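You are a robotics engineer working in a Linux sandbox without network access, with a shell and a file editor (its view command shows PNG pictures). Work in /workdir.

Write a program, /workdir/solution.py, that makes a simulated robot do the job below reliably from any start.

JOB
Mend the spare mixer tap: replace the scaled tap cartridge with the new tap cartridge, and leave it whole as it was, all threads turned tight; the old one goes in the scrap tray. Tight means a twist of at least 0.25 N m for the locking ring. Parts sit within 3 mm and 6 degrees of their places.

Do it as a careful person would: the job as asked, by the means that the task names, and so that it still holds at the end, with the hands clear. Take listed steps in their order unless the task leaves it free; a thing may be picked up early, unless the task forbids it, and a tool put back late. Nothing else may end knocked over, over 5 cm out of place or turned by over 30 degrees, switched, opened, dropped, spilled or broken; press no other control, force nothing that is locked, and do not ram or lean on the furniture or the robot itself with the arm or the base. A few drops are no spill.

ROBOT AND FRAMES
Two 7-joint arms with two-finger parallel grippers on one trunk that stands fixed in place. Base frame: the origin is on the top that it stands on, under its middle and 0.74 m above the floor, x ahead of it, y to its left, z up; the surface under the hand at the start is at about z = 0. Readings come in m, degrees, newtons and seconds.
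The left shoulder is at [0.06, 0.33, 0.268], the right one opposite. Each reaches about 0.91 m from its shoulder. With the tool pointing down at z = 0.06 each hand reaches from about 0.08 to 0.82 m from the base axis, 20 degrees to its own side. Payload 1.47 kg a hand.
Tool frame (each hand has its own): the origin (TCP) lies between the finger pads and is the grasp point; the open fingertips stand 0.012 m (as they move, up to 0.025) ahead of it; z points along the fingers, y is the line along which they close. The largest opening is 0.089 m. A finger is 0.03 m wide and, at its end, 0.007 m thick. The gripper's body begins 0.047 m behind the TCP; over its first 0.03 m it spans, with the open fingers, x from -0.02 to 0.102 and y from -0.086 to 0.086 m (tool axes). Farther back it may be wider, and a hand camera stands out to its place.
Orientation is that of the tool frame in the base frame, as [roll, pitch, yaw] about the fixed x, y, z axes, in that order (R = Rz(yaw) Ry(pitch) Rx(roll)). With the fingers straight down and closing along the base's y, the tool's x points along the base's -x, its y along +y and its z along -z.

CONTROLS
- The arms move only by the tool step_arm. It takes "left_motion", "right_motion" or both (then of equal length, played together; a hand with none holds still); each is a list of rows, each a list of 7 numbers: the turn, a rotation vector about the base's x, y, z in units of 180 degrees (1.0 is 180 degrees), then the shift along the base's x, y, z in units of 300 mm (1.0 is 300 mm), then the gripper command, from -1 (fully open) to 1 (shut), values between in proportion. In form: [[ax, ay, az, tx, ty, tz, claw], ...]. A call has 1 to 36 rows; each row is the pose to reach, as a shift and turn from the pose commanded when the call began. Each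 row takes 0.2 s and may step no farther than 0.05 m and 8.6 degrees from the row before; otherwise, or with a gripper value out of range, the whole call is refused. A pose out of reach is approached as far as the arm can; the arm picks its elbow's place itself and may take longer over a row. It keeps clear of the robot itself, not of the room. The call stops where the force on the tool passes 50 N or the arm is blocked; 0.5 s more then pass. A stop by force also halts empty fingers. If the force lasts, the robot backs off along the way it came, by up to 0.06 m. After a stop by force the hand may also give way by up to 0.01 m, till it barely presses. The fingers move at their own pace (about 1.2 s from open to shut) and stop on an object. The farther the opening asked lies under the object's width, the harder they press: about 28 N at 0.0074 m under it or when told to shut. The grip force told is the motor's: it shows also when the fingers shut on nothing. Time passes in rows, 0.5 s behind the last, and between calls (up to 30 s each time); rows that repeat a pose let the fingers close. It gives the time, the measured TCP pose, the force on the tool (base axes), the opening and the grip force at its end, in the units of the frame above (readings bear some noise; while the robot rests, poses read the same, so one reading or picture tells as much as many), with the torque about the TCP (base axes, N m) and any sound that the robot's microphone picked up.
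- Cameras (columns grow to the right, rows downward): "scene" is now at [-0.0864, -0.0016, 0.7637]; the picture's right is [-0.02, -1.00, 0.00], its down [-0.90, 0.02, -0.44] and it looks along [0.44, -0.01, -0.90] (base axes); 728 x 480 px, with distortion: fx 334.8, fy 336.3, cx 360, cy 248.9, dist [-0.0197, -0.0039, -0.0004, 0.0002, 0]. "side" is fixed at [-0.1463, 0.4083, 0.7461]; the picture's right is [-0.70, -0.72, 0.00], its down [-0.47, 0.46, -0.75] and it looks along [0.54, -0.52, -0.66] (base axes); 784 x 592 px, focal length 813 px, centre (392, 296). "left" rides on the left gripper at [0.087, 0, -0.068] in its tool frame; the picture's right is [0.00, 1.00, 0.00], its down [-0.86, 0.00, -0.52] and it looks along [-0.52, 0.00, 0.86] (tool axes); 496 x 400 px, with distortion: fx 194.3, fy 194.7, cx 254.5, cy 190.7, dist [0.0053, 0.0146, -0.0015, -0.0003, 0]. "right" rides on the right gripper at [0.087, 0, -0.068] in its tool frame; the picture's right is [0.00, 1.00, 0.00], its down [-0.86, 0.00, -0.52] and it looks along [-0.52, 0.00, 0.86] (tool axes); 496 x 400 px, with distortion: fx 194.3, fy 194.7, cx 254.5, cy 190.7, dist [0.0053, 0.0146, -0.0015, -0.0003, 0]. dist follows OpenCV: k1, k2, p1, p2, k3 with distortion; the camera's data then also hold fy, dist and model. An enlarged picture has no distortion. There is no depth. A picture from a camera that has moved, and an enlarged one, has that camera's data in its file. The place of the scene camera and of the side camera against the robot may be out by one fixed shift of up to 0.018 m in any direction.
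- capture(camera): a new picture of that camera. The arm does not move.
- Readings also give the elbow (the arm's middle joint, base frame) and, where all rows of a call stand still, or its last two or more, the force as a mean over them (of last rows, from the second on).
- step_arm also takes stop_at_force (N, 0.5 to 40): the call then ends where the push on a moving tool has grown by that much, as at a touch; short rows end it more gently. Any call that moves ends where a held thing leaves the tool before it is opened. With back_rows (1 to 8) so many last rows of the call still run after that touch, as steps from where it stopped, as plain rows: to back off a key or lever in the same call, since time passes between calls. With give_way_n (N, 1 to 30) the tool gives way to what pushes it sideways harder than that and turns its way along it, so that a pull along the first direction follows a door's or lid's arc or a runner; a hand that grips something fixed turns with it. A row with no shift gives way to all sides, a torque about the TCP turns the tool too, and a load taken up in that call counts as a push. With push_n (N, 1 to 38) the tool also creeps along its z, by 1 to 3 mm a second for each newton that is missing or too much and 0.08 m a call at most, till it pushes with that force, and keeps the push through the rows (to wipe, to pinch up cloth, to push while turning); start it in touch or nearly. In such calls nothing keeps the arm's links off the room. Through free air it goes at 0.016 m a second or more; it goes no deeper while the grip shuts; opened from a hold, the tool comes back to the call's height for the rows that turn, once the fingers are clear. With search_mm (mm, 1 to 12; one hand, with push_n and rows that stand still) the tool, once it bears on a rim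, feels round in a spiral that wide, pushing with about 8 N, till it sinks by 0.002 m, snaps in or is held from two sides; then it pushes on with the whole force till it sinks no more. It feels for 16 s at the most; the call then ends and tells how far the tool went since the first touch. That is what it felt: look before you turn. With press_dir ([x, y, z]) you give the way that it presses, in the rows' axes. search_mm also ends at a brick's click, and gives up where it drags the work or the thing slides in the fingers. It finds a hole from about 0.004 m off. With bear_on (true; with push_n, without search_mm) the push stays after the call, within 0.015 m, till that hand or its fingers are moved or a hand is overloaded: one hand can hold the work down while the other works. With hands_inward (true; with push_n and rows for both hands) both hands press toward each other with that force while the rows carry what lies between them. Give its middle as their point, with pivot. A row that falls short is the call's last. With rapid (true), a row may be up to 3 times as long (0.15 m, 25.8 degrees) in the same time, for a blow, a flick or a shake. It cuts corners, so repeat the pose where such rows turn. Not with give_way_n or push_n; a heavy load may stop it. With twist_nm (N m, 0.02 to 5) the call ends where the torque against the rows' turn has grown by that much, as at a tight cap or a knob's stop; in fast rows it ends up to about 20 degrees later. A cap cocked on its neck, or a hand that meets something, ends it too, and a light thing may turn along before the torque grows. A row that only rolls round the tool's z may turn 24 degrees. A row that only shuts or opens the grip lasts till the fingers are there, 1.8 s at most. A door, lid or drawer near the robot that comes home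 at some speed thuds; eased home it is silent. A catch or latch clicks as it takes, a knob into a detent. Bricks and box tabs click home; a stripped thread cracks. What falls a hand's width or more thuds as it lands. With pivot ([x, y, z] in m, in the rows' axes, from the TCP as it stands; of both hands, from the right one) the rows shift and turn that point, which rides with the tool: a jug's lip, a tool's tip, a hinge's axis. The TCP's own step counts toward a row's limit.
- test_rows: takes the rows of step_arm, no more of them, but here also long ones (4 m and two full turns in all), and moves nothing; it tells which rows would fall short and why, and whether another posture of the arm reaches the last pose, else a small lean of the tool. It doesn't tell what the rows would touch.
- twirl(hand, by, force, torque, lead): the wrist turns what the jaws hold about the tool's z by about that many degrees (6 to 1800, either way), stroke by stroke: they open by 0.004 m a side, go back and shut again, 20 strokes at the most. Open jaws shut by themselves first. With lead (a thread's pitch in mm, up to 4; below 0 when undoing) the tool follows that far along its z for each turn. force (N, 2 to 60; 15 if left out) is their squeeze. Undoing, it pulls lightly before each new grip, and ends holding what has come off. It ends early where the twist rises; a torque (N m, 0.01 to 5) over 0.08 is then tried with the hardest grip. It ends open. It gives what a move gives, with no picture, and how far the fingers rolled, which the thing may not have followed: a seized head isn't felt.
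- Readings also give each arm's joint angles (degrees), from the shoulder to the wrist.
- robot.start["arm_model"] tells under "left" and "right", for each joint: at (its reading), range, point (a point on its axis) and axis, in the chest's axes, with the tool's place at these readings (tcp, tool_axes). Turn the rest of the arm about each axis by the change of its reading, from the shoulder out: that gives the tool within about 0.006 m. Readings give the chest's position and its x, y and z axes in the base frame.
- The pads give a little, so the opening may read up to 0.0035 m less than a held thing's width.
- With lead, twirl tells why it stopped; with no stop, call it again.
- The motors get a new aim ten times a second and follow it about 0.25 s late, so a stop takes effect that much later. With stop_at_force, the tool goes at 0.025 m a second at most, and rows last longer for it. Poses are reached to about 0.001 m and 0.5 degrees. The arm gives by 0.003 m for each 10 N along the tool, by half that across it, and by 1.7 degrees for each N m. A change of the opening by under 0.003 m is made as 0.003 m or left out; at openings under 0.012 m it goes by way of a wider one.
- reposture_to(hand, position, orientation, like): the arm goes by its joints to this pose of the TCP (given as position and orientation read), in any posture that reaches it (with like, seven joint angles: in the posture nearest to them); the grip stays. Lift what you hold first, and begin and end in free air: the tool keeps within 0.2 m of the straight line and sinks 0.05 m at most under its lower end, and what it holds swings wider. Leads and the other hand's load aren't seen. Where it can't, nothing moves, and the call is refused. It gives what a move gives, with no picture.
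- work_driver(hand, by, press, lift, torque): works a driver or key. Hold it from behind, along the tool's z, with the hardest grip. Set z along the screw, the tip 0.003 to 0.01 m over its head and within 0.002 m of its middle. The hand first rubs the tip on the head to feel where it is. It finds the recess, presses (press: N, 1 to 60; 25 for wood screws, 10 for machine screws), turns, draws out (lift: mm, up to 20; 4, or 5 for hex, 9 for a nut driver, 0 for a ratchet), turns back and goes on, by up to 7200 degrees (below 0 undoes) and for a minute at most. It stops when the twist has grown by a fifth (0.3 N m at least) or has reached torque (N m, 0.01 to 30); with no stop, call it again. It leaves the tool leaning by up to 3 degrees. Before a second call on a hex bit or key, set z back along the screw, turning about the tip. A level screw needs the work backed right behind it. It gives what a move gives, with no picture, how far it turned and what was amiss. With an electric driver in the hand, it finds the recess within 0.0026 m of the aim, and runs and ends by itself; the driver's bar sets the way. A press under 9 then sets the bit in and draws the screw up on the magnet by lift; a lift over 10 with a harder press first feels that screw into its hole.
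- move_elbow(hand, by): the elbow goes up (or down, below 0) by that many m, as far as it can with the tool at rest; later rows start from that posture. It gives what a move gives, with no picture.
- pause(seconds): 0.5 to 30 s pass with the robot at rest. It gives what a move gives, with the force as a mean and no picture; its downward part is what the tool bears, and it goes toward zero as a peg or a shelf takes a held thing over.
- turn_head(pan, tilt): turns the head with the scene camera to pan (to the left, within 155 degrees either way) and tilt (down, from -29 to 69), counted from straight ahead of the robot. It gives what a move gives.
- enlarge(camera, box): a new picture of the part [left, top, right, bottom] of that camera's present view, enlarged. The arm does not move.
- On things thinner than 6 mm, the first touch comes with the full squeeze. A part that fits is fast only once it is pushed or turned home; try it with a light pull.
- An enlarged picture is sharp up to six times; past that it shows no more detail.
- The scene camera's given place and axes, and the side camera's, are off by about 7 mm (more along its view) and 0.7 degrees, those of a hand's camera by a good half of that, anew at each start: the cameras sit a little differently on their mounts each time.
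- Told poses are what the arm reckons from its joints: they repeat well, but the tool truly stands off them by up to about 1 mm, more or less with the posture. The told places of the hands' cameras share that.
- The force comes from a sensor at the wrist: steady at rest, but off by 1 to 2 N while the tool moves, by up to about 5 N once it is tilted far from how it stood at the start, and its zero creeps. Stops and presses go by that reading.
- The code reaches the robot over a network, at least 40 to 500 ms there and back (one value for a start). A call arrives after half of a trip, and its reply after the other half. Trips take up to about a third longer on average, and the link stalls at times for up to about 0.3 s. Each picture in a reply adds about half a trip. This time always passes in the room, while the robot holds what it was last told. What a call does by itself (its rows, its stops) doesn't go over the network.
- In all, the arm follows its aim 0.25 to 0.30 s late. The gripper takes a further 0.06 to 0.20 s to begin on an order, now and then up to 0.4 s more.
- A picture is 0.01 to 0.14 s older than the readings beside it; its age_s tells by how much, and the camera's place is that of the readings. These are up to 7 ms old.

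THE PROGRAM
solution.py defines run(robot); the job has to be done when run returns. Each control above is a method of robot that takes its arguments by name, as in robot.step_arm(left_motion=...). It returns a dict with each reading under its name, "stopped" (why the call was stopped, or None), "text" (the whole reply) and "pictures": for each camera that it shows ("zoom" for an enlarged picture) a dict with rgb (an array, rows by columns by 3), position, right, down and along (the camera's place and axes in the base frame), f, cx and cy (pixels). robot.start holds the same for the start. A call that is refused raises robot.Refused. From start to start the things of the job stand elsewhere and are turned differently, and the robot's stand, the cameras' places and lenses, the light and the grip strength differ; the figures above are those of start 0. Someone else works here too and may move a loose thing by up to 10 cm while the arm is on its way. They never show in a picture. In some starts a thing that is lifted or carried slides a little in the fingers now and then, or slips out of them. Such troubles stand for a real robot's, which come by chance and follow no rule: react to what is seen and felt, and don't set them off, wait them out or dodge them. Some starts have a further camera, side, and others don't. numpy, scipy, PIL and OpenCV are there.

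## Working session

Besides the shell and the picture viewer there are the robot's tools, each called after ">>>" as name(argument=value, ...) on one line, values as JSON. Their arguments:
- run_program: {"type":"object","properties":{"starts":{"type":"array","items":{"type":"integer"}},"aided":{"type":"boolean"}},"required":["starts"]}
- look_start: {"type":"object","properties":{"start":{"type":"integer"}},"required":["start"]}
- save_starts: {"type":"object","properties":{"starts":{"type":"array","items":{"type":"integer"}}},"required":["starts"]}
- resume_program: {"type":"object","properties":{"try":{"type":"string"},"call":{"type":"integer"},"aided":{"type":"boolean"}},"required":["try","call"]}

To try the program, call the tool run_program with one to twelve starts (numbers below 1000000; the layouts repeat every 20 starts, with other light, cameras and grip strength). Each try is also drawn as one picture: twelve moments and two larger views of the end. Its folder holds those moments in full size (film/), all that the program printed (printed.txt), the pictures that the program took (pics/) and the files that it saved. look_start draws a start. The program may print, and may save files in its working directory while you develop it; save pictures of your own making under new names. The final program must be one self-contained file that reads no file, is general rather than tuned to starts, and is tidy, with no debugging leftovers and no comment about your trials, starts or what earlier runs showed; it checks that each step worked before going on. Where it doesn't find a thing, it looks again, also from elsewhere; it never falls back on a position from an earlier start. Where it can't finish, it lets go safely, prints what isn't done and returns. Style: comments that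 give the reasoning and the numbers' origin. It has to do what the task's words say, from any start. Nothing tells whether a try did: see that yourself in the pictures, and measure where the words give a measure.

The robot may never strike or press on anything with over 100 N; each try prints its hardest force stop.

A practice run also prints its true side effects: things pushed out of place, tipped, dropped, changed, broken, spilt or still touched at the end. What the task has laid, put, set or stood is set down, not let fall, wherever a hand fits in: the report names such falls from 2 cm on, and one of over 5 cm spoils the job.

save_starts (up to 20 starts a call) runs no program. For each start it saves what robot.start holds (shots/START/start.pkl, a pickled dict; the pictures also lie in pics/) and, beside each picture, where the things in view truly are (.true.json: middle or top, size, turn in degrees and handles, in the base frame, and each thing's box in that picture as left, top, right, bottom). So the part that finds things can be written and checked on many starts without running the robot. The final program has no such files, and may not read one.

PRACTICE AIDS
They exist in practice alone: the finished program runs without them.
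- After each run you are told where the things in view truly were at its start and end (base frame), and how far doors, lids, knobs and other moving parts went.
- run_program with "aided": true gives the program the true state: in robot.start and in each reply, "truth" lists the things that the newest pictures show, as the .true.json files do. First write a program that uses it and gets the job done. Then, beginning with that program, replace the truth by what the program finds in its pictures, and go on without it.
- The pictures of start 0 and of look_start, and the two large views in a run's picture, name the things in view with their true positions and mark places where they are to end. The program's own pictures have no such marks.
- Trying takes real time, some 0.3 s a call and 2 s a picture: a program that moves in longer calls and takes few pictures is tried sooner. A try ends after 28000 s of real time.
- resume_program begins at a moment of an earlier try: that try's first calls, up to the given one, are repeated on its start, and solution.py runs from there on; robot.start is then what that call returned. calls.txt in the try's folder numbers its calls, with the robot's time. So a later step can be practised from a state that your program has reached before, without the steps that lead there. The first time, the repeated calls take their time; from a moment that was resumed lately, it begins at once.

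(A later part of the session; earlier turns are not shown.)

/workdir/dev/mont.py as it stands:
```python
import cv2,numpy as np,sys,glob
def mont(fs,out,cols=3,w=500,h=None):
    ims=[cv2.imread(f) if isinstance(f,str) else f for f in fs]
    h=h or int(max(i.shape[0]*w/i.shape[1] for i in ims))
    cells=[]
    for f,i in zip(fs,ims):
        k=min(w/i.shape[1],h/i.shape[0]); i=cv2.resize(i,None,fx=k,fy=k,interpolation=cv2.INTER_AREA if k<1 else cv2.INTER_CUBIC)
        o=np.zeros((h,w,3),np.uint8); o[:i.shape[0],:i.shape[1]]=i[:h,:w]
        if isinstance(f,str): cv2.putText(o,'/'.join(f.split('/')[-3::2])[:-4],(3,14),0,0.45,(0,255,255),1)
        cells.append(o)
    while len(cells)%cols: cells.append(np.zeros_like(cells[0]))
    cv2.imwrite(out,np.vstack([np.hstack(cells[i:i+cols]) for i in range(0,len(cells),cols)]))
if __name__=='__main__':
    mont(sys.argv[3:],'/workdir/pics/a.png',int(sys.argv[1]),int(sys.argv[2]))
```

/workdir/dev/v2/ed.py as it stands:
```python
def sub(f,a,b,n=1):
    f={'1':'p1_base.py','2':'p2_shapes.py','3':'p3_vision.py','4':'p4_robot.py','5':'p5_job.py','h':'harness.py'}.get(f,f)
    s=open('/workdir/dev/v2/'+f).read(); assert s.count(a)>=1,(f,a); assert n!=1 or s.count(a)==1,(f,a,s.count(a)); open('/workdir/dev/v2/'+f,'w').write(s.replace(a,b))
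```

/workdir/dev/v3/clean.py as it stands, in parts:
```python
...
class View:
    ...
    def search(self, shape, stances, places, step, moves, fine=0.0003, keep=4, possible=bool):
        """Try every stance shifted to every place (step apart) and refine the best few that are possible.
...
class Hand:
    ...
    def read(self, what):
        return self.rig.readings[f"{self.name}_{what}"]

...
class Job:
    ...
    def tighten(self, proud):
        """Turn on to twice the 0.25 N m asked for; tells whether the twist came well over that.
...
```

```bash
cd /workdir/runs; python3 - <<'E'
import glob,re,numpy as np,os
for d in sorted(glob.glob('046_*')+glob.glob('028_*')):
    if not os.path.exists(d+'/log.txt'): continue
    L=open(d+'/log.txt').read().split('\n'); out=[]
    for i,l in enumerate(L):
        if ' tighten(' in l:
            T=[]
            for m in L[i+1:]:
                if m.strip().startswith('->'): res=m.strip(); break
                t=re.search(r'T=(-?[\d.]+)',m)
                if t: T.append(float(t[1]))
            T=T[4:]
            out.append((res,round(float(max(np.convolve(T,np.ones(3)/3,'valid'))),2) if len(T)>2 else T,max(T)))
    print(d,out)
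E
grep -n "DROP tap" 049_start124/log.txt; awk '/DROP tap/{f=1} f' 049_start124/log.txt | grep -v '^ *\. ' | cut -c1-170 | head -150
```

```text
028_start52 [('-> True', 0.33, 0.44)]
028_start53 [('-> True', 0.51, 0.65)]
028_start54 [('-> True', 0.33, 0.46)]
028_start55 [('-> True', 0.47, 0.65)]
028_start56 [('-> True', [0.45, 0.19], 0.45)]
028_start57 [('-> True', 0.42, 0.57)]
028_start58 [('-> True', 0.62, 0.75)]
028_start59 [('-> True', 0.5, 0.64)]
028_start60 [('-> True', [0.53, 0.37], 0.53)]
028_start61 [('-> True', 0.45, 0.58)]
276:DROP tap handle from 0.120
DROP tap handle from 0.120
164 regroup(tap handle)
  165 l.get_clear()
    165 l.let_go()
  167 let_tap_go()
  177 r.get_clear()
  177 find_part(tap handle,[0.314, 0.014, 0.321])
    177 find_tap()
      177 seek(tap,Shape,[11],[0.312, 0.021, 0.0],0.27,0.006)
        ~ v0185 search <(310.4,18.8,0.0|-82.5,0.0) s=0.55> 2nd 0.49 1.4s
        ~ v0186 refine <(311.1,19.4,0.0|-82.7,0.0) s=0.61>
        -> (311.1,19.4,0.0|-82.7,0.0)
      ->  (311.1,19.4,0.0|-82.7,0.0)
    189 examine_tap(tap handle)
      ~ v0190 search <(277.1,13.9,202.4|73.6,56.0) s=0.30> 2nd 0.30 13.5s
      ~ v0190 search <(277.2,21.2,201.5|-42.3,55.7) s=0.24> 2nd 0.19 1.3s
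      ~ v0190 search <(303.5,13.5,170.1|-19.5,0.0) s=0.10> 2nd 0.07 1.3s
      -> [<(277.1,13.9,202.4|73.6,56.0) s=0.30>,False]
    190 find_on_table(tap handle,[0.314, 0.014, 0.321])
      190 let_tap_go()
      ~ v0197 search <(339.0,-85.0,68.0|23.1,180.0) s=0.27> 2nd 0.18 10.4s
      197 examine(tap handle,[0.37, -0.072, 0.053],23.07)
        ~ v0198 search <(357.4,-85.8,13.0|33.3,42.5) s=0.23> 2nd 0.19 12.2s
        ~ v0198 search <(318.0,-92.0,48.8|13.9,35.8) s=0.15> 2nd 0.03 1.1s
        ~ v0198 search <(327.0,-83.4,37.0|23.7,0.0) s=0.11> 2nd 0.00 0.1s
        -> <(318.0,-92.0,48.8|13.9,35.8) s=0.15>
      198 examine(tap handle,[0.184, 0.204, 0.026],-80.83)
        ~ v0199 search <(199.7,203.4,16.4|101.8,85.4) s=0.18> 2nd 0.17 8.0s
        ~ v0199 search <(198.8,207.3,14.0|100.7,85.6) s=0.17> 2nd 0.17 0.6s
        ~ v0199 search <(203.3,195.1,26.3|103.3,90.0) s=0.12> 2nd 0.12 0.1s
        -> <(199.7,203.4,16.4|101.8,85.4) s=0.18>
      ~ v0204 search <(341.8,-85.5,68.0|28.1,180.0) s=0.24> 2nd 0.21 10.2s
      204 examine(tap handle,[0.371, -0.07, 0.053],28.06)
        ~ v0205 search <(317.2,-106.6,38.0|39.8,149.6) s=0.25> 2nd 0.21 11.3s
        ~ v0205 search <(305.6,-85.9,72.5|176.3,159.7) s=0.06> 2nd 0.03 0.9s
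        ~ v0205 search <(317.2,-100.1,68.0|28.2,180.0) s=0.17> 2nd 0.12 0.1s
        -> <(317.2,-100.1,68.0|28.2,180.0) s=0.17>
      205 examine(tap handle,[0.36, 0.015, 0.059],94.93)
        ~ v0206 search <(342.0,31.2,93.9|-83.7,90.2) s=0.27> 2nd 0.24 12.0s
        ~ v0206 search <(341.2,38.1,93.4|137.7,90.7) s=0.25> 2nd 0.07 1.1s
        ~ v0206 search <(340.5,41.3,59.3|-82.9,90.0) s=0.14> 2nd 0.13 0.1s
        -> <(342.0,31.2,93.9|-83.7,90.2) s=0.27>
      206 examine(tap handle,[0.363, -0.01, 0.059],-82.93)
        ~ v0207 search <(348.5,-32.6,20.2|95.8,90.2) s=0.25> 2nd 0.25 11.6s
        ~ v0207 search <(341.9,31.6,89.9|96.3,90.0) s=0.23> 2nd 0.22 1.2s
        ~ v0207 search <(339.4,50.9,59.3|-82.9,90.0) s=0.15> 2nd 0.14 0.1s
        -> <(341.9,32.0,91.3|-83.4,90.1) s=0.25>
      ~ v0211 search <(357.0,-88.8,21.9|7.7,90.0) s=0.26> 2nd 0.20 8.7s
      211 examine(tap handle,[0.388, -0.069, 0.022],7.719)
        ~ v0212 search <(381.7,-55.3,50.1|9.1,88.7) s=0.30> 2nd 0.29 11.9s
        ~ v0212 search <(382.0,-55.2,52.0|-161.1,88.7) s=0.30> 2nd 0.30 1.0s
        ~ v0212 search <(387.3,-53.9,59.3|-168.8,90.0) s=0.15> 2nd 0.13 0.1s
        -> <(375.2,-56.5,63.8|-166.9,89.8) s=0.20>
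      212 examine(tap handle,[0.359, -0.074, 0.059],-171)
        ~ v0213 search <(382.0,-56.5,20.0|167.2,85.6) s=0.29> 2nd 0.21 10.9s
        ~ v0213 search <(325.6,-78.7,70.3|16.2,161.4) s=0.19> 2nd 0.05 0.9s
        ~ v0213 search <(322.1,-79.6,68.0|13.0,180.0) s=0.21> 2nd 0.20 0.1s
        -> <(322.1,-79.6,68.0|13.0,180.0) s=0.21>
      213 let_tap_go()
      ~ v0216 search <(170.0,421.5,21.9|-89.8,90.0) s=0.39> 2nd 0.32 23.8s
      219 examine(tap handle,[0.408, 0.166, 0.02],None)
        ~ v0220 search <(362.0,142.6,32.5|97.8,129.8) s=0.08> 2nd 0.06 57.9s
        ~ v0220 search <(361.4,143.4,27.3|93.6,106.3) s=0.12> 2nd 0.06 1.3s
        ~ v0220 search <(353.2,148.2,26.3|95.5,90.0) s=0.06> 2nd 0.06 0.1s
        -> <(361.4,143.4,27.3|93.6,106.3) s=0.12>
      223 examine(tap handle,[0.467, 0.086, 0.02],None)
        ~ v0224 search <(420.0,41.5,20.0|15.7,35.8) s=0.04> 2nd 0.01 42.0s
        ~ v0224 search <(417.9,33.5,24.6|-116.5,64.8) s=0.09> 2nd 0.05 1.0s
        ~ v0224 search <(421.2,41.7,22.3|-80.6,90.0) s=0.03> 2nd 0.03 0.1s
        -> <(421.7,34.1,22.2|-79.4,86.6) s=0.05>
      227 examine(tap handle,[0.186, 0.388, 0.022],-89.76)
        ~ v0228 search <(139.2,379.4,82.2|-156.4,125.8) s=0.19> 2nd 0.12 6.2s
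        ~ v0228 search <(141.2,381.3,85.3|-156.2,121.9) s=0.22> 2nd 0.20 0.6s
        ~ v0228 search <None s=0.00> 2nd 0.00 0.0s
        -> <(141.2,381.3,85.3|-156.2,121.9) s=0.22>
      # 229 test_rows ['left hand would fall short: row 8 (row 8: the arm would meet the other arm; short by 0.01 m and 0.0 degrees; no clear posture reaches the last pos
      # 230 test_rows ['left hand would fall short: row 8 (row 8: the arm would meet the other arm; short by 0.01 m and 0.0 degrees; no clear posture reaches the last pos
      233 examine(tap handle,[0.19, -0.392, 0.022],82.88)
        ~ v0234 search <(217.4,-346.8,81.2|-93.1,143.1) s=0.06> 2nd 0.04 6.0s
        ~ v0234 search <(215.5,-348.9,69.1|17.6,149.7) s=0.08> 2nd 0.04 0.6s
        ~ v0234 search <(209.5,-343.7,31.0|-91.1,180.0) s=0.01> 2nd 0.01 0.1s
        -> <(217.4,-346.8,81.2|-93.1,143.1) s=0.06>
      237 examine(tap handle,[0.387, 0.653, 0.022],-124.6)
        ~ v0238 search <(347.3,645.3,18.2|17.3,74.9) s=0.24> 2nd 0.23 4.6s
        ~ v0238 search <(344.8,638.9,-4.0|-16.3,73.9) s=0.33> 2nd 0.28 0.4s
        ~ v0238 search <(337.5,647.3,22.3|15.5,90.0) s=0.11> 2nd 0.10 0.1s
        -> <(342.1,646.1,26.4|9.9,79.7) s=0.28>
      241 examine(tap handle,[0.03, 0.036, 0.022],-9.556)
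        ~ v0242 search <(45.2,16.0,25.7|119.1,74.0) s=0.32> 2nd 0.23 4.8s
        ~ v0242 search <(-0.2,21.8,12.6|-2.6,112.6) s=0.11> 2nd 0.08 0.4s
        ~ v0242 search <(-2.7,32.5,22.3|-9.7,90.0) s=0.03> 2nd 0.00 0.1s
        -> <(-3.2,20.5,16.2|-9.0,80.5) s=0.11>
      242 let_tap_go()
      ~ v0246 search <(151.5,336.4,21.9|74.7,90.0) s=0.39> 2nd 0.39 26.3s
      249 examine(tap handle,[0.175, 0.365, 0.022],74.72)
        ~ v0250 search <(110.7,335.5,36.4|33.7,123.8) s=0.31> 2nd 0.30 6.5s
        ~ v0250 search <(111.0,328.0,45.1|-170.9,129.3) s=0.38> 2nd 0.35 0.5s
        ~ v0250 search <(107.2,337.5,22.3|23.4,90.0) s=0.06> 2nd 0.04 0.1s
        -> <(110.7,335.5,36.4|33.7,123.8) s=0.31>
      # 251 test_rows ['left hand would fall short: row 8 (row 8: the arm would meet the other arm; short by 0.007 m and 0.0 degrees; no clear posture reaches the last po
      # 252 test_rows ['left hand would fall short: row 8 (row 8: the arm would meet the other arm; short by 0.005 m and 0.0 degrees; no clear posture reaches the last po
      255 examine(tap handle,[0.198, -0.415, 0.022],84.49)
        ~ v0256 search <(214.8,-346.2,25.4|-100.5,120.8) s=0.02> 2nd 0.01 6.3s
        ~ v0256 search <(216.9,-346.2,24.1|58.3,120.7) s=0.02> 2nd 0.02 0.6s
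        ~ v0256 search <(205.2,-344.9,26.3|78.3,90.0) s=0.00> 2nd -0.01 0.1s
        -> <(216.9,-346.2,24.1|58.3,120.7) s=0.02>
      259 examine(tap handle,[0.115, 0.291, 0.022],25.54)
        ~ v0260 search <(128.7,281.4,81.2|160.5,126.5) s=0.37> 2nd 0.33 5.8s
        ~ v0260 search <(122.7,280.2,76.1|157.3,125.8) s=0.32> 2nd 0.31 0.6s
        ~ v0260 search <None s=0.00> 2nd 0.00 0.0s
        -> <(128.7,281.4,81.2|160.5,126.5) s=0.37>
      263 examine(tap handle,[0.091, 0.656, 0.022],-50.68)
        ~ v0264 search <(101.7,640.6,77.3|-45.2,102.9) s=0.50> 2nd 0.45 4.8s
        ~ v0264 search <(99.7,641.3,80.3|-98.1,103.7) s=0.54> 2nd 0.00 0.5s
        ~ v0264 search <None s=0.00> 2nd 0.00 0.0s
        -> <(99.7,641.3,80.3|-98.1,103.7) s=0.54>
      -> <(99.7,641.3,80.3|-98.1,103.7) s=0.54>
    ->  FOUND tap handle (99.7,641.3,80.3|-98.1,103.7)
264 fetch(tap handle)
  264 pick_up(tap handle)
    264 let_tap_go()
    264 l.choose([1056],Room,0.065)
      -> <(103.0,651.7,83.3|74.5,146.3) w=44 use=2 c=2.31>
    267 measure_loose(tap handle)
      ~ v0268 search <(106.6,632.1,78.1|-158.3,90.7) s=0.22> 2nd 0.22 0.4s
      !! 268 Mishap: the tap handle is not where it was | at (132.6,631.6,137.5|74.5,146.6) gap 0.0608
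268 regroup(tap handle)
  269 l.get_clear()
  270 let_tap_go()
  270 r.get_clear()
  270 find_part(tap handle,[0.1, 0.641, 0.08])
    270 find_on_table(tap handle,[0.1, 0.641, 0.08])
      270 let_tap_go()
      ~ v0280 search <(287.0,630.8,21.9|-179.7,90.0) s=0.49> 2nd 0.40 7.2s
      280 examine(tap handle,[0.254, 0.615, 0.022],-179.7)
        ~ v0281 search <(276.3,629.8,16.8|-179.3,87.8) s=0.32> 2nd 0.31 2.9s
        ~ v0281 search <(278.1,630.7,7.2|179.8,88.4) s=0.26> 2nd 0.25 0.3s
        ~ v0281 search <(276.3,630.4,22.3|-179.1,90.0) s=0.26> 2nd 0.22 0.1s
        -> <(276.3,629.8,16.8|-179.3,87.8) s=0.32>
      281 examine(tap handle,[0.154, 0.617, 0.022],-177.3)
        ~ v0282 search <(186.7,632.4,17.6|-178.9,87.4) s=0.36> 2nd 0.34 4.2s
        ~ v0282 search <(186.7,632.5,14.7|-0.9,88.3) s=0.34> 2nd 0.29 0.4s
        ~ v0282 search <(186.3,634.1,22.3|-176.2,90.0) s=0.28> 2nd 0.00 0.1s
        -> <(186.7,632.4,17.6|-178.9,87.4) s=0.36>
      282 examine(tap handle,[0.22, 0.615, 0.022],-179.8)
        ~ v0283 search <(187.2,632.5,16.3|-1.7,87.8) s=0.37> 2nd 0.37 4.1s
        ~ v0283 search <(230.9,632.8,20.4|0.6,88.3) s=0.40> 2nd 0.00 0.4s
        ~ v0283 search <(230.6,633.3,22.3|0.6,90.0) s=0.34> 2nd 0.22 0.1s
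        -> <(230.6,633.3,22.3|0.6,90.0) s=0.34>
      283 examine(tap handle,[0.105, 0.616, 0.022],-1.239)Traceback (most recent call last):
  File "<stdin>", line 13, in <module>
ValueError: max() iterable argument is empty
```

```bash
cd /workdir/runs; python3 - <<'E'
import glob,re,numpy as np,os
for d in sorted(glob.glob('046_*')):
    L=open(d+'/log.txt').read().split('\n'); out=[]
    for i,l in enumerate(L):
        if ' tighten(' in l:
            T=[]
            for m in L[i+1:]:
                if m.strip().startswith('->'): res=m.strip(); break
                t=re.search(r'T=(-?[\d.]+)',m)
                if t: T.append(float(t[1]))
            T=T[4:]
            out.append((res,round(float(max(np.convolve(T,np.ones(3)/3,'valid'))),2),max(T),len(T)))
    print(d,out)
E
awk '/DROP tap/{f=1} f' 049_start136/log.txt | grep -v '^ *\. ' | cut -c1-150 | head -70; python3 /workdir/dev/mont.py 4 380 049_start124/raw0197.png 049_start124/v0198.jpg 049_start124/v0205.jpg 049_start124/v0212.jpg 049_start124/raw0216.png 049_start124/v0264.jpg 049_start124/v0260.jpg 049_start124/v0283.jpg
```

```text
DROP tap handle from 0.135
141 regroup(tap handle)
  142 l.get_clear()
    142 l.let_go()
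  144 let_tap_go()
    # 148 step_arm ['heard: thud']
  154 r.get_clear()
  154 find_part(tap handle,[0.326, 0.084, 0.332])
    154 find_tap()
      154 seek(tap,Shape,[11],[0.329, 0.086, 0.0],0.27,0.006)
        ~ v0159 search <(328.3,85.2,0.0|-83.7,0.0) s=0.48> 2nd 0.30 1.5s
        ~ v0160 refine <(327.6,85.7,0.0|-83.3,0.0) s=0.54>
        -> (327.6,85.7,0.0|-83.3,0.0)
      ->  (327.6,85.7,0.0|-83.3,0.0)
    163 examine_tap(tap handle)
      ~ v0164 search <(318.8,80.8,188.1|59.0,52.8) s=0.32> 2nd 0.30 15.0s
      ~ v0164 search <(319.3,81.1,187.4|58.8,52.8) s=0.29> 2nd 0.27 1.4s
      ~ v0164 search <(322.1,81.1,172.8|2.6,0.0) s=0.09> 2nd 0.08 1.3s
      -> [<(318.8,80.8,188.1|59.0,52.8) s=0.32>,False]
    164 find_on_table(tap handle,[0.326, 0.084, 0.332])
      164 let_tap_go()
      ~ v0171 search <(462.5,-43.7,21.9|-85.3,90.0) s=0.17> 2nd 0.15 9.9s
      171 examine(tap handle,[0.481, -0.076, 0.022],-85.32)
        ~ v0172 search <(457.7,-28.4,29.2|-103.9,71.9) s=0.13> 2nd 0.12 12.1s
        ~ v0172 search <(459.7,-19.8,33.7|-70.2,57.2) s=0.11> 2nd 0.11 1.1s
        ~ v0172 search <(468.9,-24.5,22.3|-103.8,90.0) s=0.04> 2nd 0.02 0.1s
        -> <(457.7,-28.4,29.2|-103.9,71.9) s=0.13>
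      172 examine(tap handle,[0.48, -0.047, 0.022],85.3)
        ~ v0173 search <(460.5,-35.8,25.8|-113.7,69.7) s=0.13> 2nd 0.12 11.7s
        ~ v0173 search <(456.5,-35.5,31.5|-137.0,64.5) s=0.09> 2nd 0.04 1.2s
        ~ v0173 search <(459.3,-19.4,22.3|-112.4,90.0) s=0.02> 2nd 0.02 0.1s
        -> <(460.5,-35.8,25.8|-113.7,69.7) s=0.13>
      173 examine(tap handle,[0.485, 0.004, 0.022],-93.09)
        ~ v0174 search <(472.6,-18.4,10.3|52.6,55.2) s=0.12> 2nd 0.12 12.2s
        ~ v0174 search <(458.5,-58.4,29.7|103.5,72.3) s=0.10> 2nd 0.06 1.2s
        ~ v0174 search <(468.6,-65.3,22.3|107.2,90.0) s=0.03> 2nd 0.03 0.2s
        -> <(460.9,-54.1,25.1|112.4,70.5) s=0.12>
      174 examine(tap handle,[0.245, 0.25, 0.022],100.6)
        ~ v0175 search <(291.9,248.6,23.8|100.4,96.7) s=0.19> 2nd 0.18 11.6s
        ~ v0175 search <(292.3,243.6,27.7|79.5,96.9) s=0.22> 2nd 0.20 1.1s
        ~ v0175 search <(293.6,244.4,26.3|100.3,90.0) s=0.13> 2nd 0.12 0.1s
        -> <(291.9,248.6,23.8|100.4,96.7) s=0.19>
      ~ v0180 search <(361.7,43.1,58.9|95.2,90.0) s=0.27> 2nd 0.22 11.0s
      180 examine(tap handle,[0.374, 0.078, 0.059],95.19)
        ~ v0181 search <(362.0,49.1,14.9|95.1,88.8) s=0.35> 2nd 0.29 11.9s
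        ~ v0181 search <(359.9,77.6,107.8|99.9,90.5) s=0.28> 2nd 0.22 1.1s
        ~ v0181 search <(365.1,54.9,59.3|92.3,90.0) s=0.10> 2nd 0.09 0.1s
        -> <(359.9,77.6,107.8|99.9,90.5) s=0.28>
      181 examine(tap handle,[0.344, 0.184, 0.022],11.4)
        ~ v0182 search <(400.1,239.9,24.1|-173.9,97.3) s=0.20> 2nd 0.20 10.5s
        ~ v0182 search <(307.8,222.4,39.8|146.3,97.6) s=0.22> 2nd 0.18 0.9s
        ~ v0182 search <(302.1,224.2,26.3|9.1,90.0) s=0.11> 2nd 0.00 0.1s
        -> <(309.0,222.0,44.0|12.5,97.2) s=0.18>
      182 examine(tap handle,[0.348, 0.009, 0.059],-105.2)
        ~ v0183 search <(309.7,-3.6,61.3|77.9,99.6) s=0.08> 2nd 0.07 11.2s
        ~ v0183 search <(299.5,-7.4,63.8|74.6,100.6) s=0.11> 2nd 0.08 0.6s
        ~ v0183 search <(299.8,-11.4,59.3|74.8,90.0) s=0.06> 2nd 0.00 0.1s
        -> <(299.5,-7.4,63.8|74.6,100.6) s=0.11>
      ~ v0187 search <(364.5,30.7,58.9|95.0,90.0) s=0.18> 2nd 0.18 9.9s
      187 examine(tap handle,[0.377, 0.065, 0.059],95)
        ~ v0188 search <(359.8,68.8,98.4|92.4,88.6) s=0.22> 2nd 0.09 13.5s
        ~ v0188 search <(359.2,74.5,98.6|-80.0,88.5) s=0.23> 2nd 0.10 1.4s
        ~ v0188 search <(364.7,101.7,59.3|-83.7,90.0) s=0.09> 2nd 0.08 0.1s
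        -> <(359.2,74.5,98.6|-80.0,88.5) s=0.23>
      188 examine(tap handle,[0.26, 0.249, 0.022],-76.57)
        ~ v0189 search <(301.3,223.3,14.2|90.5,77.0) s=0.17> 2nd 0.15 12.1s
        ~ v0189 search <(300.4,224.2,11.4|94.2,76.8) s=0.17> 2nd 0.00 1.1s
        ~ v0189 search <(309.0,215.2,26.3|103.8,90.0) s=0.10> 2nd 0.07 0.1s
        -> <(300.4,224.2,11.4|94.2,76.8) s=0.17>
      189 examine(tap handle,[0.285, 0.246, 0.026],-84.92)Traceback (most recent call last):
  File "<stdin>", line 3, in <module>
FileNotFoundError: [Errno 2] No such file or directory: '046_start76/log.txt'
```

View /workdir/pics/a.png

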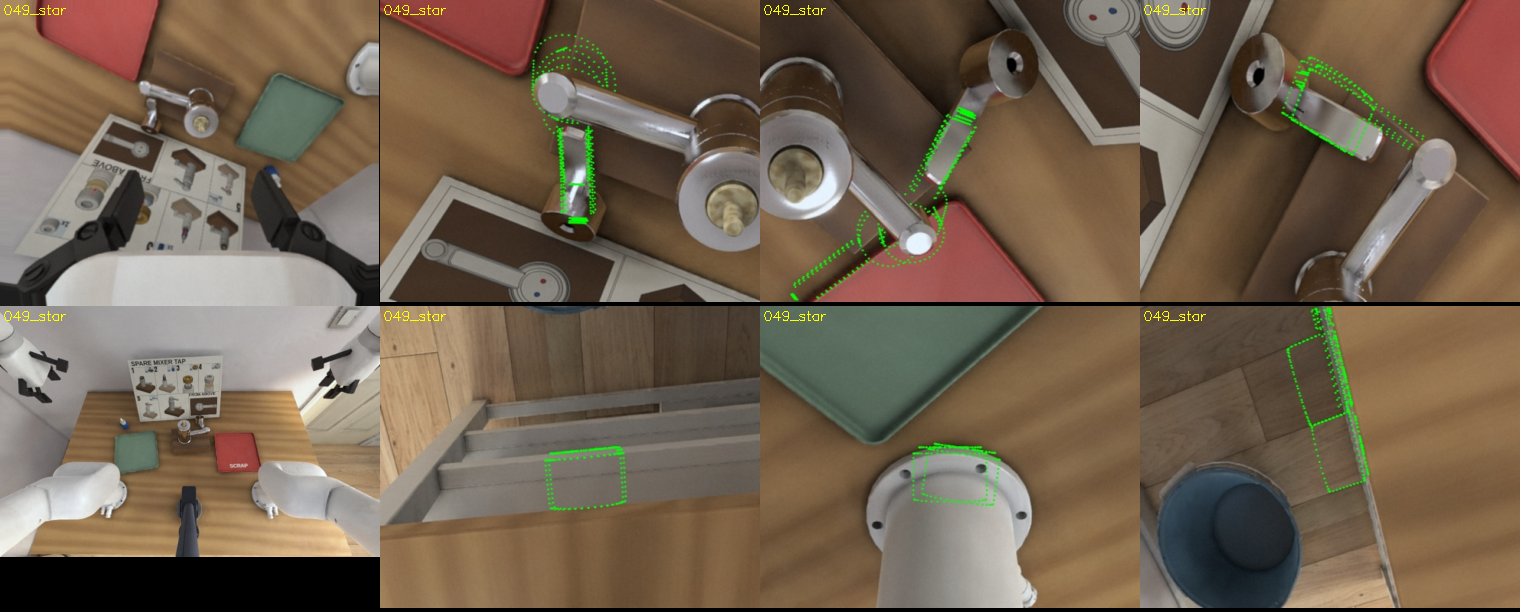

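```bash
cd /workdir/runs; ls 046_start76 | head -3; ls -d 04[0-9]_* | tr '\n' ' '; awk '/DROP tap/{f=1} f' 049_start136/log.txt | grep -v '^ *\. ' | grep -E "examine|FOUND|let_tap|->|!!|^      ~" | cut -c1-130 | sed -n 30,100p; python3 /workdir/dev/mont.py 3 500 049_start136/raw0167.png 049_start136/raw0171.png 049_start136/raw0180.png 049_start136/raw0187.png $(ls 049_start136/raw019*.png | tail -2) 2>&1 | tail -1; ls 049_start136/raw01[6-9]*.png | tr '\n' ' '
```

```text
calls.txt
film
film.png
040_start117 041_start111 042_start64 042_start65 042_start66 042_start67 042_start68 042_start69 042_start70 042_start71 042_start72 042_start73 042_start74 042_start75 043_start69 044_start69 045_start117 046_start76 046_start77 046_start78 046_start79 046_start80 046_start81 046_start82 046_start83 046_start84 046_start85 046_start86 046_start89 047_start77 048_start77 049_start122 049_start124 049_start127 049_start129 049_start132 049_start136         -> <(300.4,224.2,11.4|94.2,76.8) s=0.17>
      189 examine(tap handle,[0.285, 0.246, 0.026],-84.92)
        -> <(295.4,280.7,29.6|-80.0,76.3) s=0.18>
      190 examine(tap handle,[0.291, 0.164, 0.022],134.4)
        -> <(301.5,123.5,51.7|127.8,77.8) s=0.21>
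      191 let_tap_go()
      ~ v0194 search <(644.6,-559.4,21.9|140.1,90.0) s=0.59> 2nd 0.58 30.0s
      197 examine(tap handle,[0.516, 0.146, 0.02],None)
        -> <(506.8,108.3,45.6|88.0,106.6) s=0.16>
      201 examine(tap handle,[0.609, -0.55, 0.022],140.1)
        -> <None s=0.00>
      205 examine(tap handle,[0.575, -0.548, 0.022],139)
        -> <None s=0.00>
      209 examine(tap handle,[0.048, 0.03, 0.022],170.3)
        -> <(-7.6,22.9,27.2|-1.7,118.1) s=0.13>
      214 examine(tap handle,[0.218, -0.384, 0.022],-91.84)
        -> <(234.1,-319.1,33.1|15.3,131.6) s=0.05>
      215 let_tap_go()
      ~ v0219 search <(648.7,-557.2,21.9|139.2,90.0) s=0.60> 2nd 0.57 31.5s
      222 examine(tap handle,[0.613, -0.547, 0.022],139.2)
        -> <None s=0.00>
      226 examine(tap handle,[0.594, -0.569, 0.022],-40.8)
        -> <None s=0.00>
      230 examine(tap handle,[0.045, 0.031, 0.022],170)
        -> <(58.9,26.4,4.0|-174.2,73.6) s=0.13>
      234 examine(tap handle,[0.578, -0.551, 0.022],-43.44)
        -> <None s=0.00>
      235 let_tap_go()
      ~ v0239 search <(643.2,-566.3,21.9|141.2,90.0) s=0.58> 2nd 0.58 30.6s
      242 examine(tap handle,[0.607, -0.557, 0.022],141.2)
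        -> <None s=0.00>
      246 examine(tap handle,[0.571, -0.56, 0.022],136.3)
        -> <None s=0.00>
      250 examine(tap handle,[0.049, 0.034, 0.022],164.7)
        -> <(23.6,22.1,11.5|-27.5,75.8) s=0.15>
      ~ v0255 search <(106.8,294.7,21.9|73.4,90.0) s=0.17> 2nd 0.17 18.1s
      255 examine(tap handle,[0.131, 0.322, 0.022],73.41)
        -> <(120.6,301.7,76.6|119.9,125.3) s=0.33>
      256 examine(tap handle,[0.259, 0.279, 0.022],97.62)
        -> <(301.6,243.0,22.0|94.3,79.8) s=0.17>
      257 examine(tap handle,[0.48, 0.614, 0.022],-166.7)
        -> <(481.6,663.2,30.8|-5.4,134.0) s=0.28>
      258 examine(tap handle,[0.362, 0.197, 0.022],10.52)
        -> <(319.7,171.2,26.3|9.8,90.0) s=0.13>
      ~ v0264 search <(314.4,39.4,58.9|99.2,90.0) s=0.28> 2nd 0.26 18.3s
      264 examine(tap handle,[0.294, 0.07, 0.059],99.19)
        -> <(312.7,47.5,61.1|81.7,75.7) s=0.24>
      265 examine(tap handle,[0.372, 0.09, 0.059],95.3)
        -> <(386.7,104.3,66.6|-85.0,96.3) s=0.28>
      266 examine(tap handle,[0.322, 0.416, 0.022],-170)
        -> <(285.1,364.3,31.2|10.4,95.1) s=0.19>
      267 examine(tap handle,[0.256, 0.29, 0.022],96.66)
        -> <(245.5,238.9,15.9|91.9,103.7) s=0.19>
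      ~ v0273 search <(349.5,99.8,58.9|-96.7,90.0) s=0.17> 2nd 0.15 16.3s
      273 examine(tap handle,[0.361, 0.065, 0.059],-96.67)
        -> <(330.5,71.5,70.5|-90.8,130.8) s=0.18>
      274 examine(tap handle,[0.333, 0.033, 0.059],96.87)
        -> <(344.9,-10.3,68.0|93.5,180.0) s=0.03>
      275 examine(tap handle,[0.486, 0.196, 0.022],-88.06)
        -> <(468.0,243.2,1.8|-91.2,62.9) s=0.12>
      ~ v0281 search <(363.2,45.2,58.9|95.4,90.0) s=0.32> 2nd 0.30 17.6s
      281 examine(tap handle,[0.375, 0.08, 0.059],95.39)
        -> <(361.4,76.7,87.6|-85.2,91.2) s=0.35>
      282 examine(tap handle,[0.286, 0.25, 0.026],-81.4)
        -> <(288.8,310.9,24.7|-83.8,73.4) s=0.20>
      -> <(361.4,76.7,87.6|-85.2,91.2) s=0.35>
    ->  FOUND tap handle (361.4,76.7,87.6|-85.2,91.2)
    283 let_tap_go()
      -> <(382.9,83.7,92.8|6.3,141.3) w=44 use=2 c=4.07>
      ~ v0287 search <(374.6,69.0,85.7|-84.9,90.4) s=0.11> 2nd 0.09 0.5s
      !! 287 Mishap: the tap handle is not where it was | at (379.2,124.7,143.1|6.2,141.3) gap 0.0621
049_start136/raw0160.png 049_start136/raw0164.png 049_start136/raw0167.png 049_start136/raw0171.png 049_start136/raw0172.png 049_start136/raw0173.png 049_start136/raw0174.png 049_start136/raw0175.png 049_start136/raw0180.png 049_start136/raw0181.png 049_start136/raw0182.png 049_start136/raw0183.png 049_start136/raw0187.png 049_start136/raw0188.png 049_start136/raw0189.png 049_start136/raw0190.png 049_start136/raw0191.png 049_start136/raw0194.png 049_start136/raw0198.png 
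```

```bash
cd /workdir/runs; python3 /workdir/dev/mont.py 3 500 049_start136/raw0167.png 049_start136/raw0171.png 049_start136/raw0180.png 049_start136/raw0187.png 049_start136/v0198.jpg 049_start136/v0282.jpg; cat /workdir/dev/v3/replay.py; cat /workdir/dev/v3/mock.py | head -40; ls /workdir/dev/v3
```

```text
# replay.py run [run...] [-m methods] [-k first last]: redo the measurements of a run on its saved views
import re,sys
exec(open('/workdir/dev/v3/mock.py').read().split("if __name__")[0])
G=globals(); NAMES={p.name:p for p in (HANDLE,DOME,RING,OLD,NEW)}
TN={HANDLE:'tap handle',DOME:'dome cover',RING:'locking ring',OLD:'scaled tap cartridge',NEW:'new tap cartridge'}
def restore(st,bench=None):
    rb=Fake(); _J.clear(); job=rb.job=Job(rb); sc=job.scene
    sc.tap=P(st['tap']); sc.fitted=[G[n] for n in st['fitted']]; sc.loose={G[n]:P(t) for n,t in st['loose'].items()}; sc.around={G[n]:P(t) for n,t in st['around'].items()}
    job.bench=st.get('bench'); job.way_out=[P(p) for p in st['way_out']]; job.scout.eyes.fix=P(st['fix'])
    for a,d in zip(sc.arms,st['arms']):
        rb.r[a.name+'_orientation']=Rotation.from_matrix(d['pose'][0]).as_euler('xyz',degrees=True).tolist(); rb.r[a.name+'_position']=list(d['pose'][1]); rb.r[a.name+'_finger_gap']=d['gap']; rb.r[a.name+'_joint angles']=d['q']
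        a.asked_gap=d['asked']; a.held=G.get(d['held']); a.in_hand=P(d['in_hand']); a.grip=d['grip'] and Grip(P(d['grip'][0]),*d['grip'][1:])
    job.rig.readings=rb.r
    return job
def saved(run,k,screens):
    d=pickle.load(open(f'/workdir/runs/{run}/raw{k:04d}.pkl','rb')); im=cv2.imread(f'/workdir/runs/{run}/raw{k:04d}.png')
    v=View(d['name'],im[:,:,::-1],d['f'],d['centre'],Pose(*d['camera']),list(screens)); v.k=k; v.im=im; v.d=d; return v
_best=[None]; _dr=_draw
def _draw(v,shape,m,tag): _best[0]=m; _dr(v,shape,m,tag)
if __name__=='__main__':
    a=sys.argv[1:]; M='measure_tap measure_on_tap measure_loose measure_in_hand examine examine_tap measure_spout'.split(); K=(0,9999)
    if '-k' in a: i=a.index('-k'); K=(int(a[i+1]),int(a[i+2])); a=a[:i]+a[i+3:]
    if '-m' in a: i=a.index('-m'); M=a[i+1].split(','); a=a[:i]+a[i+2:]
    for run in a:
        L=open(f'/workdir/runs/{run}/log.txt').read().split('\n')
        for i,l in enumerate(L):
            m=re.match(r'( *)(\d+) (\w+)\((.*)\)$',l)
            if not m or m[3] not in M or not K[0]<=int(m[2])<=K[1]: continue
            if m[3]=='measure_tap' and re.search('measure_on_tap|examine_tap',L[i-1]): continue
            sub=[]
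            for x in L[i+1:]:
                if not x.startswith(m[1]+' '): break
                sub.append(x)
            vs=[x for x in sub if '~ v' in x]
            if not vs: continue
            k=int(re.search(r'~ v(\d+)',vs[0])[1]); old=re.findall(r'<(.*?)>',vs[-1])[0]
            d=pickle.load(open(f'/workdir/runs/{run}/raw{k:04d}.pkl','rb')); job=restore(d['state']); s=job.scout
            for n in list(vars(s)):
                if n.startswith('measure'): delattr(s,n)
            s.zoom=lambda point,size,*but: saved(run,k,s.screens(*but)); job.left.hover=lambda *a: True
            part=NAMES.get(m[4].split(',')[0]); args=[part] if part else []
            if m[3]=='examine': args.append(np.array(eval(m[4].split(',',1)[1])))
            t=time.time(); part=part or (job.left.held if m[3]=='measure_in_hand' else None)
            try: r=getattr(s,m[3])(*args)
            except Mishap as e: r=None
            if isinstance(r,tuple) and not isinstance(r,Match): r=r[0]
            sc=r.score if isinstance(r,Match) else _best[0].score
            pose=r.pose if isinstance(r,Match) else r if isinstance(r,Pose) else None if part else job.scene.tap
            tr=d['truth'].get(TN.get(part)); err=''
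            if tr and pose:
                c=np.array([33.5,0,15.5])*MM if part is HANDLE else UP*part.height/2
                err=f"err {np.round((pose(c)-tr['centre'])*1000,1).tolist()} tilt {pose.tilt-tr.get('tilt',0):.1f}"
            print(run[-7:],k,m[3],part.name if part else '',f'| old {old} | new {_fmt(pose)} s={sc:.2f} | {err} {time.time()-t:.1f}s',flush=True)
import os; os.environ['OMP_NUM_THREADS']='1'
import pickle,glob,sys,time
exec(open('/workdir/dev/v3/clean.py').read())
os.makedirs('/tmp/mock',exist_ok=True); os.chdir('/tmp/mock')
exec(open('/workdir/dev/v3/harness.py').read())
class Fake:
    class Refused(Exception): pass
    def __init__(s):
        s.start=pickle.load(open(sorted(glob.glob('/workdir/shots/*/start.pkl'))[0],'rb')); s.r=dict(s.start,text='',stopped=None); s.job=None
    def step_arm(s,**k):
        r=s.r=dict(s.r,stopped=None)
        for h in ('left','right'):
            if h+'_motion' in k:
                row=np.array(k[h+'_motion'][-1]); arm=getattr(s.job,h)
                R=turn(row[:3],180)@Rotation.from_euler('xyz',r[h+'_orientation'],degrees=True).as_matrix()
                sh=row[3:6]*0.3
                if k.get('stop_at_force')==3: sh=sh*20/32; r['stopped']='touch'
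                r[h+'_orientation']=Rotation.from_matrix(R).as_euler('xyz',degrees=True).tolist(); r[h+'_position']=(r[h+'_position']+sh).tolist()
                g=(1-row[6])/2*OPEN; r[h+'_finger_gap']=round(g,4) if g>0 else (0.0228 if h=='right' and s.job.way_out else arm.grip.width)
                q=list(r[h+'_joint angles']); q[6]=arm.side*arm.roll(Pose(R,np.array(r[h+'_position']))); r[h+'_joint angles']=q
        return r
    def test_rows(s,**k): return dict(text='every row is in reach')
    def pause(s,**k): return s.r
    move_elbow=reposture_to=pause
def P(t): return None if t is None else Pose(*t)
def make(state=None):
    rb=Fake(); _J.clear(); job=rb.job=Job(rb); sc=job.scene
    job.scout.measure_in_hand=lambda: True
    job.scout.measure_loose=lambda p: sc.loose[p]
    job.scout.measure_spout=job.scout.measure_tap=lambda: None
    job.scout.measure_tray=lambda t: None
    job.scout.measure_on_tap=lambda p: sc.tap.shifted(UP*p.seat)
    if state:
        G=globals(); sc.tap=P(state['tap']); sc.fitted=[G[n] for n in state['fitted']]; sc.loose={G[n]:P(t) for n,t in state['loose'].items()}; sc.around={G[n]:P(t) for n,t in state['around'].items()}; job.bench=state['bench']
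    return job
if __name__=='__main__':
    cases=[(HANDLE,Pose(turn(heading(-173+90),155.8)@turn(UP,0),np.array([.4167,.0739,.0615]))),(DOME,Pose(turn(AHEAD,180),np.array([.543,.349,.028]))),(NEW,Pose(turn(heading(65+90),90),np.array([.3475,.240,.0215]))),
       (RING,RING.shape.resting(turn(AHEAD,90)).shifted(np.array([.25,.17,0]))),(HANDLE,HANDLE.shape.resting(turn(AHEAD,90)).shifted(np.array([.22,.15,0]))),(RING,Pose(turn(AHEAD,14),np.array([.3295,.085,.150]))),(RING,upright(np.array([.22,.15,0])))]
    cases[0]=(HANDLE,Pose(turn(UP,-10)@turn(LEFT,24.2)@turn(AHEAD,180),np.array([.4167,.0739,.0615])))
    for part,pose in cases:
brief.py
build.sh
clean.py
drops.py
e1.py
e2.py
e3.py
e4.py
e5.py
ed.py
edge.py
ex_all.py
ex_some.py
harness.py
mock.py
o.py
p1_base.py
p2_shapes.py
p3_vision.py
p4_robot.py
p5_scene.py
p6_scout.py
p7_job.py
pen.py
rep.sh
replay.py
t.py
t69.py
tb.py
tc.py
th.py
tr.py
tr.txt
tt.py
tv.py
tw.py
```

View /workdir/pics/a.png

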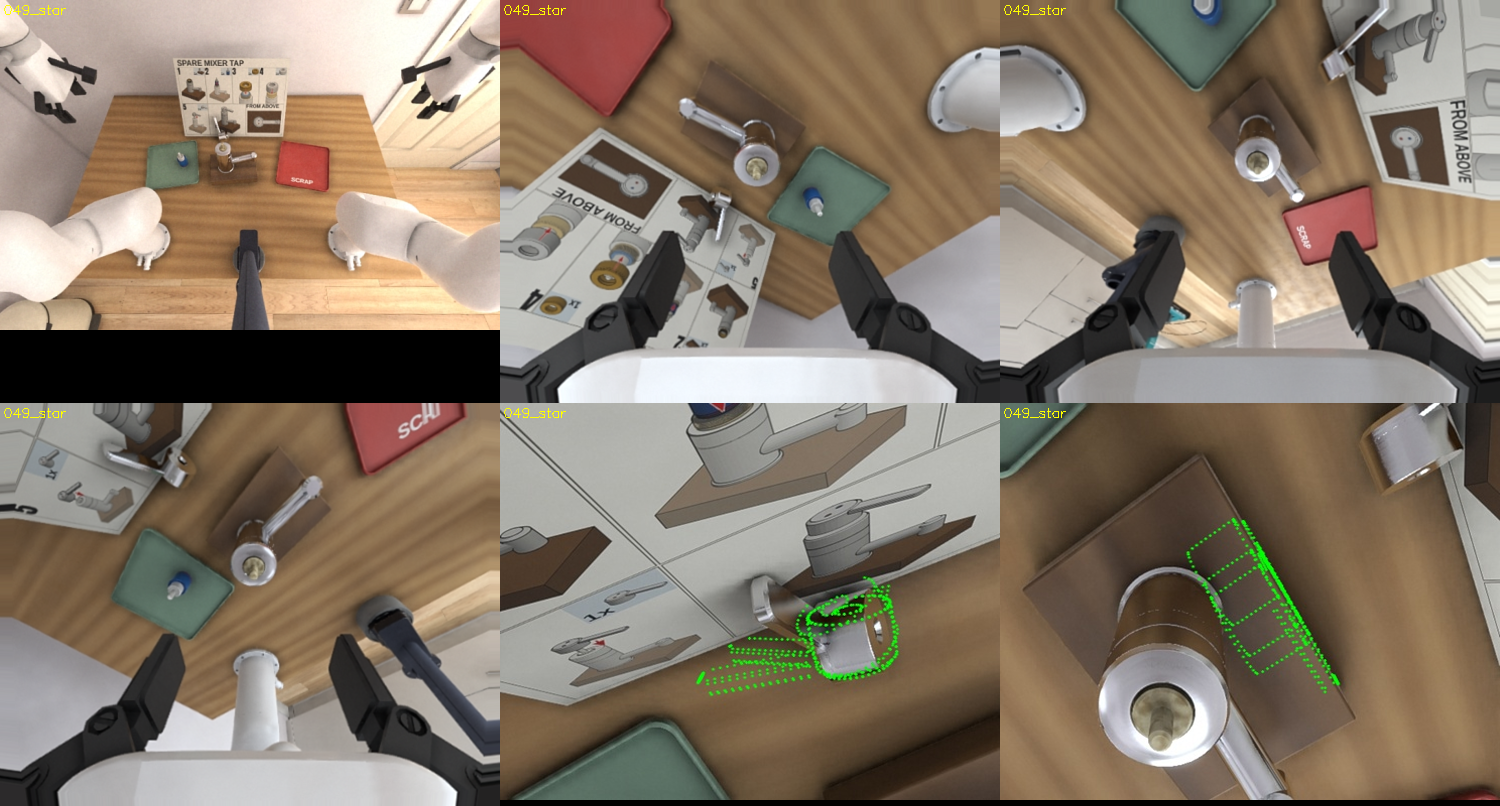

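```bash
cd /workdir/dev/v3; nproc; cat ex_all.py; echo ----; cat ex_some.py; echo ----; cat ed.py; cat tr.txt; ls /workdir/runs/*/log.txt | wc -l; grep -l "examine(tap handle" /workdir/runs/*/log.txt | tr '\n' ' '
```

```text
2
exec(open('/workdir/dev/v3/replay.py').read().split("if __name__=='__main__':\n    a=")[0])
import glob
half=int(sys.argv[1]); cases=[]
for d in sorted(glob.glob('/workdir/runs/034_*')+glob.glob('/workdir/runs/03[67]_*')+glob.glob('/workdir/runs/04[045]_*')):
    run=d.split('/')[-1]; L=open(d+'/log.txt').read().split('\n'); seen=[]
    for i,l in enumerate(L):
        m=re.match(r' *(\d+) examine\((.*?),(.*)\)$',l)
        if not m or '~ v' not in L[i+1]: continue
        part=NAMES[m[2]]; k=int(re.search(r'~ v(\d+)',L[i+1])[1]); v=[float(x) for x in re.findall(r'-?[\d.]+(?:e-?\d+)?',m[3])]
        dd=pickle.load(open(f'{d}/raw{k:04d}.pkl','rb')); cam=Pose(*dd['camera'])
        if m[3][0]=='[': spot=np.array(v[:3]); yaw=v[3] if len(v)>3 else None
        else:
            ray=cam.rot@np.r_[(np.array(cv2.imread(f'{d}/raw{k:04d}.png').shape[1::-1])/2-dd['centre'])/dd['f'],1]; spot=cam.pos+ray*(0.02-cam.pos[2])/ray[2]; yaw=v[3]
        tr=dd['truth'].get(TN[part]); true=tr is not None and apart(np.array(tr['centre']),spot)<0.035
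        st=dd['state']; lf=st['around'].get('LEAFLET'); near=lf and abs(Pose(*lf).inverse()(spot)[1])<0.08 and abs(Pose(*lf).inverse()(spot)[0])<0.27
        wl=st['around'].get('WALL'); near=near or (wl and Pose(*wl).inverse()(spot)[0]>-0.07)
        if near and not any(p is part and apart(s,spot)<0.015 and c.is_near(cam,0.03,20) for p,s,c in seen):
            seen.append((part,spot,cam)); cases.append((run,k,part,spot,yaw,true,tr))
print(len(cases),'cases',sum(c[5] for c in cases),'true',flush=True)
for run,k,part,spot,yaw,true,tr in cases[half::2]:
    d=pickle.load(open(f'/workdir/runs/{run}/raw{k:04d}.pkl','rb')); job=restore(d['state']); s=job.scout
    s.zoom=lambda point,size,*but: saved(run,k,s.screens(*but)); out=[]
    for w in (0,1):
        if not w: s.wary=lambda v:v
        else: del s.wary
        m=s.examine(part,spot,yaw); c=np.array([33.5,0,15.5])*MM if part is HANDLE else UP*part.height/2
        out.append(f"{m.score:.2f}"+(f" err {length(m.pose(c)-tr['centre'])*1000:.0f}/{m.pose.tilt-tr.get('tilt',0):.0f}" if m.pose and true else ''))
    print('T' if true else 'F',run[-8:],k,part.name,' -> '.join(out),flush=True)
----
exec(open('/workdir/dev/v3/replay.py').read().split("if __name__=='__main__':\n    a=")[0])
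import glob
half=int(sys.argv[1]); cases=[]
for d in sorted(glob.glob('/workdir/runs/034_*')+glob.glob('/workdir/runs/03[67]_*')+glob.glob('/workdir/runs/04[045]_*')):
    run=d.split('/')[-1]; L=open(d+'/log.txt').read().split('\n'); seen=[]
    for i,l in enumerate(L):
        m=re.match(r' *(\d+) examine\((.*?),(.*)\)$',l)
        if not m or '~ v' not in L[i+1]: continue
        part=NAMES[m[2]]; k=int(re.search(r'~ v(\d+)',L[i+1])[1]); v=[float(x) for x in re.findall(r'-?[\d.]+(?:e-?\d+)?',m[3])]
        dd=pickle.load(open(f'{d}/raw{k:04d}.pkl','rb')); cam=Pose(*dd['camera'])
        if m[3][0]=='[': spot=np.array(v[:3]); yaw=v[3] if len(v)>3 else None
        else:
            ray=cam.rot@np.r_[(np.array(cv2.imread(f'{d}/raw{k:04d}.png').shape[1::-1])/2-dd['centre'])/dd['f'],1]; spot=cam.pos+ray*(0.02-cam.pos[2])/ray[2]; yaw=v[3]
        tr=dd['truth'].get(TN[part]); true=tr is not None and apart(np.array(tr['centre']),spot)<0.035
        st=dd['state']; lf=st['around'].get('LEAFLET'); near=lf and abs(Pose(*lf).inverse()(spot)[1])<0.08 and abs(Pose(*lf).inverse()(spot)[0])<0.27
        wl=st['around'].get('WALL'); near=near or (wl and Pose(*wl).inverse()(spot)[0]>-0.07)
        if near and not any(p is part and apart(s,spot)<0.015 and c.is_near(cam,0.03,20) for p,s,c in seen):
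            seen.append((part,spot,cam)); cases.append((run,k,part,spot,yaw,true,tr))
print(len(cases),'cases',sum(c[5] for c in cases),'true',flush=True)
for run,k,part,spot,yaw,true,tr in [c for c in cases if (c[0][-3:],c[1]) in {("100",154),("108",48),("108",52),("114",339),("117",141),("117",197),("117",207),("117",208),("117",216),("117",285),("117",650)}][half::2]:
    d=pickle.load(open(f'/workdir/runs/{run}/raw{k:04d}.pkl','rb')); job=restore(d['state']); s=job.scout
    s.zoom=lambda point,size,*but: saved(run,k,s.screens(*but)); out=[]
    for w in (0,1)[1:]:
        if not w: s.wary=lambda v:v

        m=s.examine(part,spot,yaw); c=np.array([33.5,0,15.5])*MM if part is HANDLE else UP*part.height/2
        out.append(f"{m.score:.2f}"+(f" err {length(m.pose(c)-tr['centre'])*1000:.0f}/{m.pose.tilt-tr.get('tilt',0):.0f}" if m.pose and tr else ''))
    print('T' if true else 'F',run[-8:],k,part.name,' -> '.join(out),flush=True)
----
import glob
def sub(f,a,b,n=1):
    f='/workdir/dev/v3/harness.py' if f=='h' else glob.glob(f'/workdir/dev/v3/p{f}_*.py')[0]
    s=open(f).read(); assert s.count(a)>=1,(f,a); assert n!=1 or s.count(a)==1,(f,a,s.count(a)); open(f,'w').write(s.replace(a,b))
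047_start77 205 OLD 45
133
/workdir/runs/025_start3/log.txt /workdir/runs/026_start0/log.txt /workdir/runs/026_start1/log.txt /workdir/runs/026_start11/log.txt /workdir/runs/026_start14/log.txt /workdir/runs/026_start2/log.txt /workdir/runs/026_start4/log.txt /workdir/runs/026_start5/log.txt /workdir/runs/026_start6/log.txt /workdir/runs/026_start7/log.txt /workdir/runs/026_start8/log.txt /workdir/runs/026_start9/log.txt /workdir/runs/034_start100/log.txt /workdir/runs/034_start101/log.txt /workdir/runs/034_start103/log.txt /workdir/runs/034_start105/log.txt /workdir/runs/034_start106/log.txt /workdir/runs/034_start108/log.txt /workdir/runs/034_start111/log.txt /workdir/runs/034_start114/log.txt /workdir/runs/034_start117/log.txt /workdir/runs/034_start119/log.txt /workdir/runs/035_start108/log.txt /workdir/runs/036_start108/log.txt /workdir/runs/037_start103/log.txt /workdir/runs/038_start103/log.txt /workdir/runs/039_start103/log.txt /workdir/runs/044_start69/log.txt /workdir/runs/049_start122/log.txt /workdir/runs/049_start124/log.txt /workdir/runs/049_start127/log.txt /workdir/runs/049_start129/log.txt /workdir/runs/049_start132/log.txt /workdir/runs/049_start136/log.txt 
```

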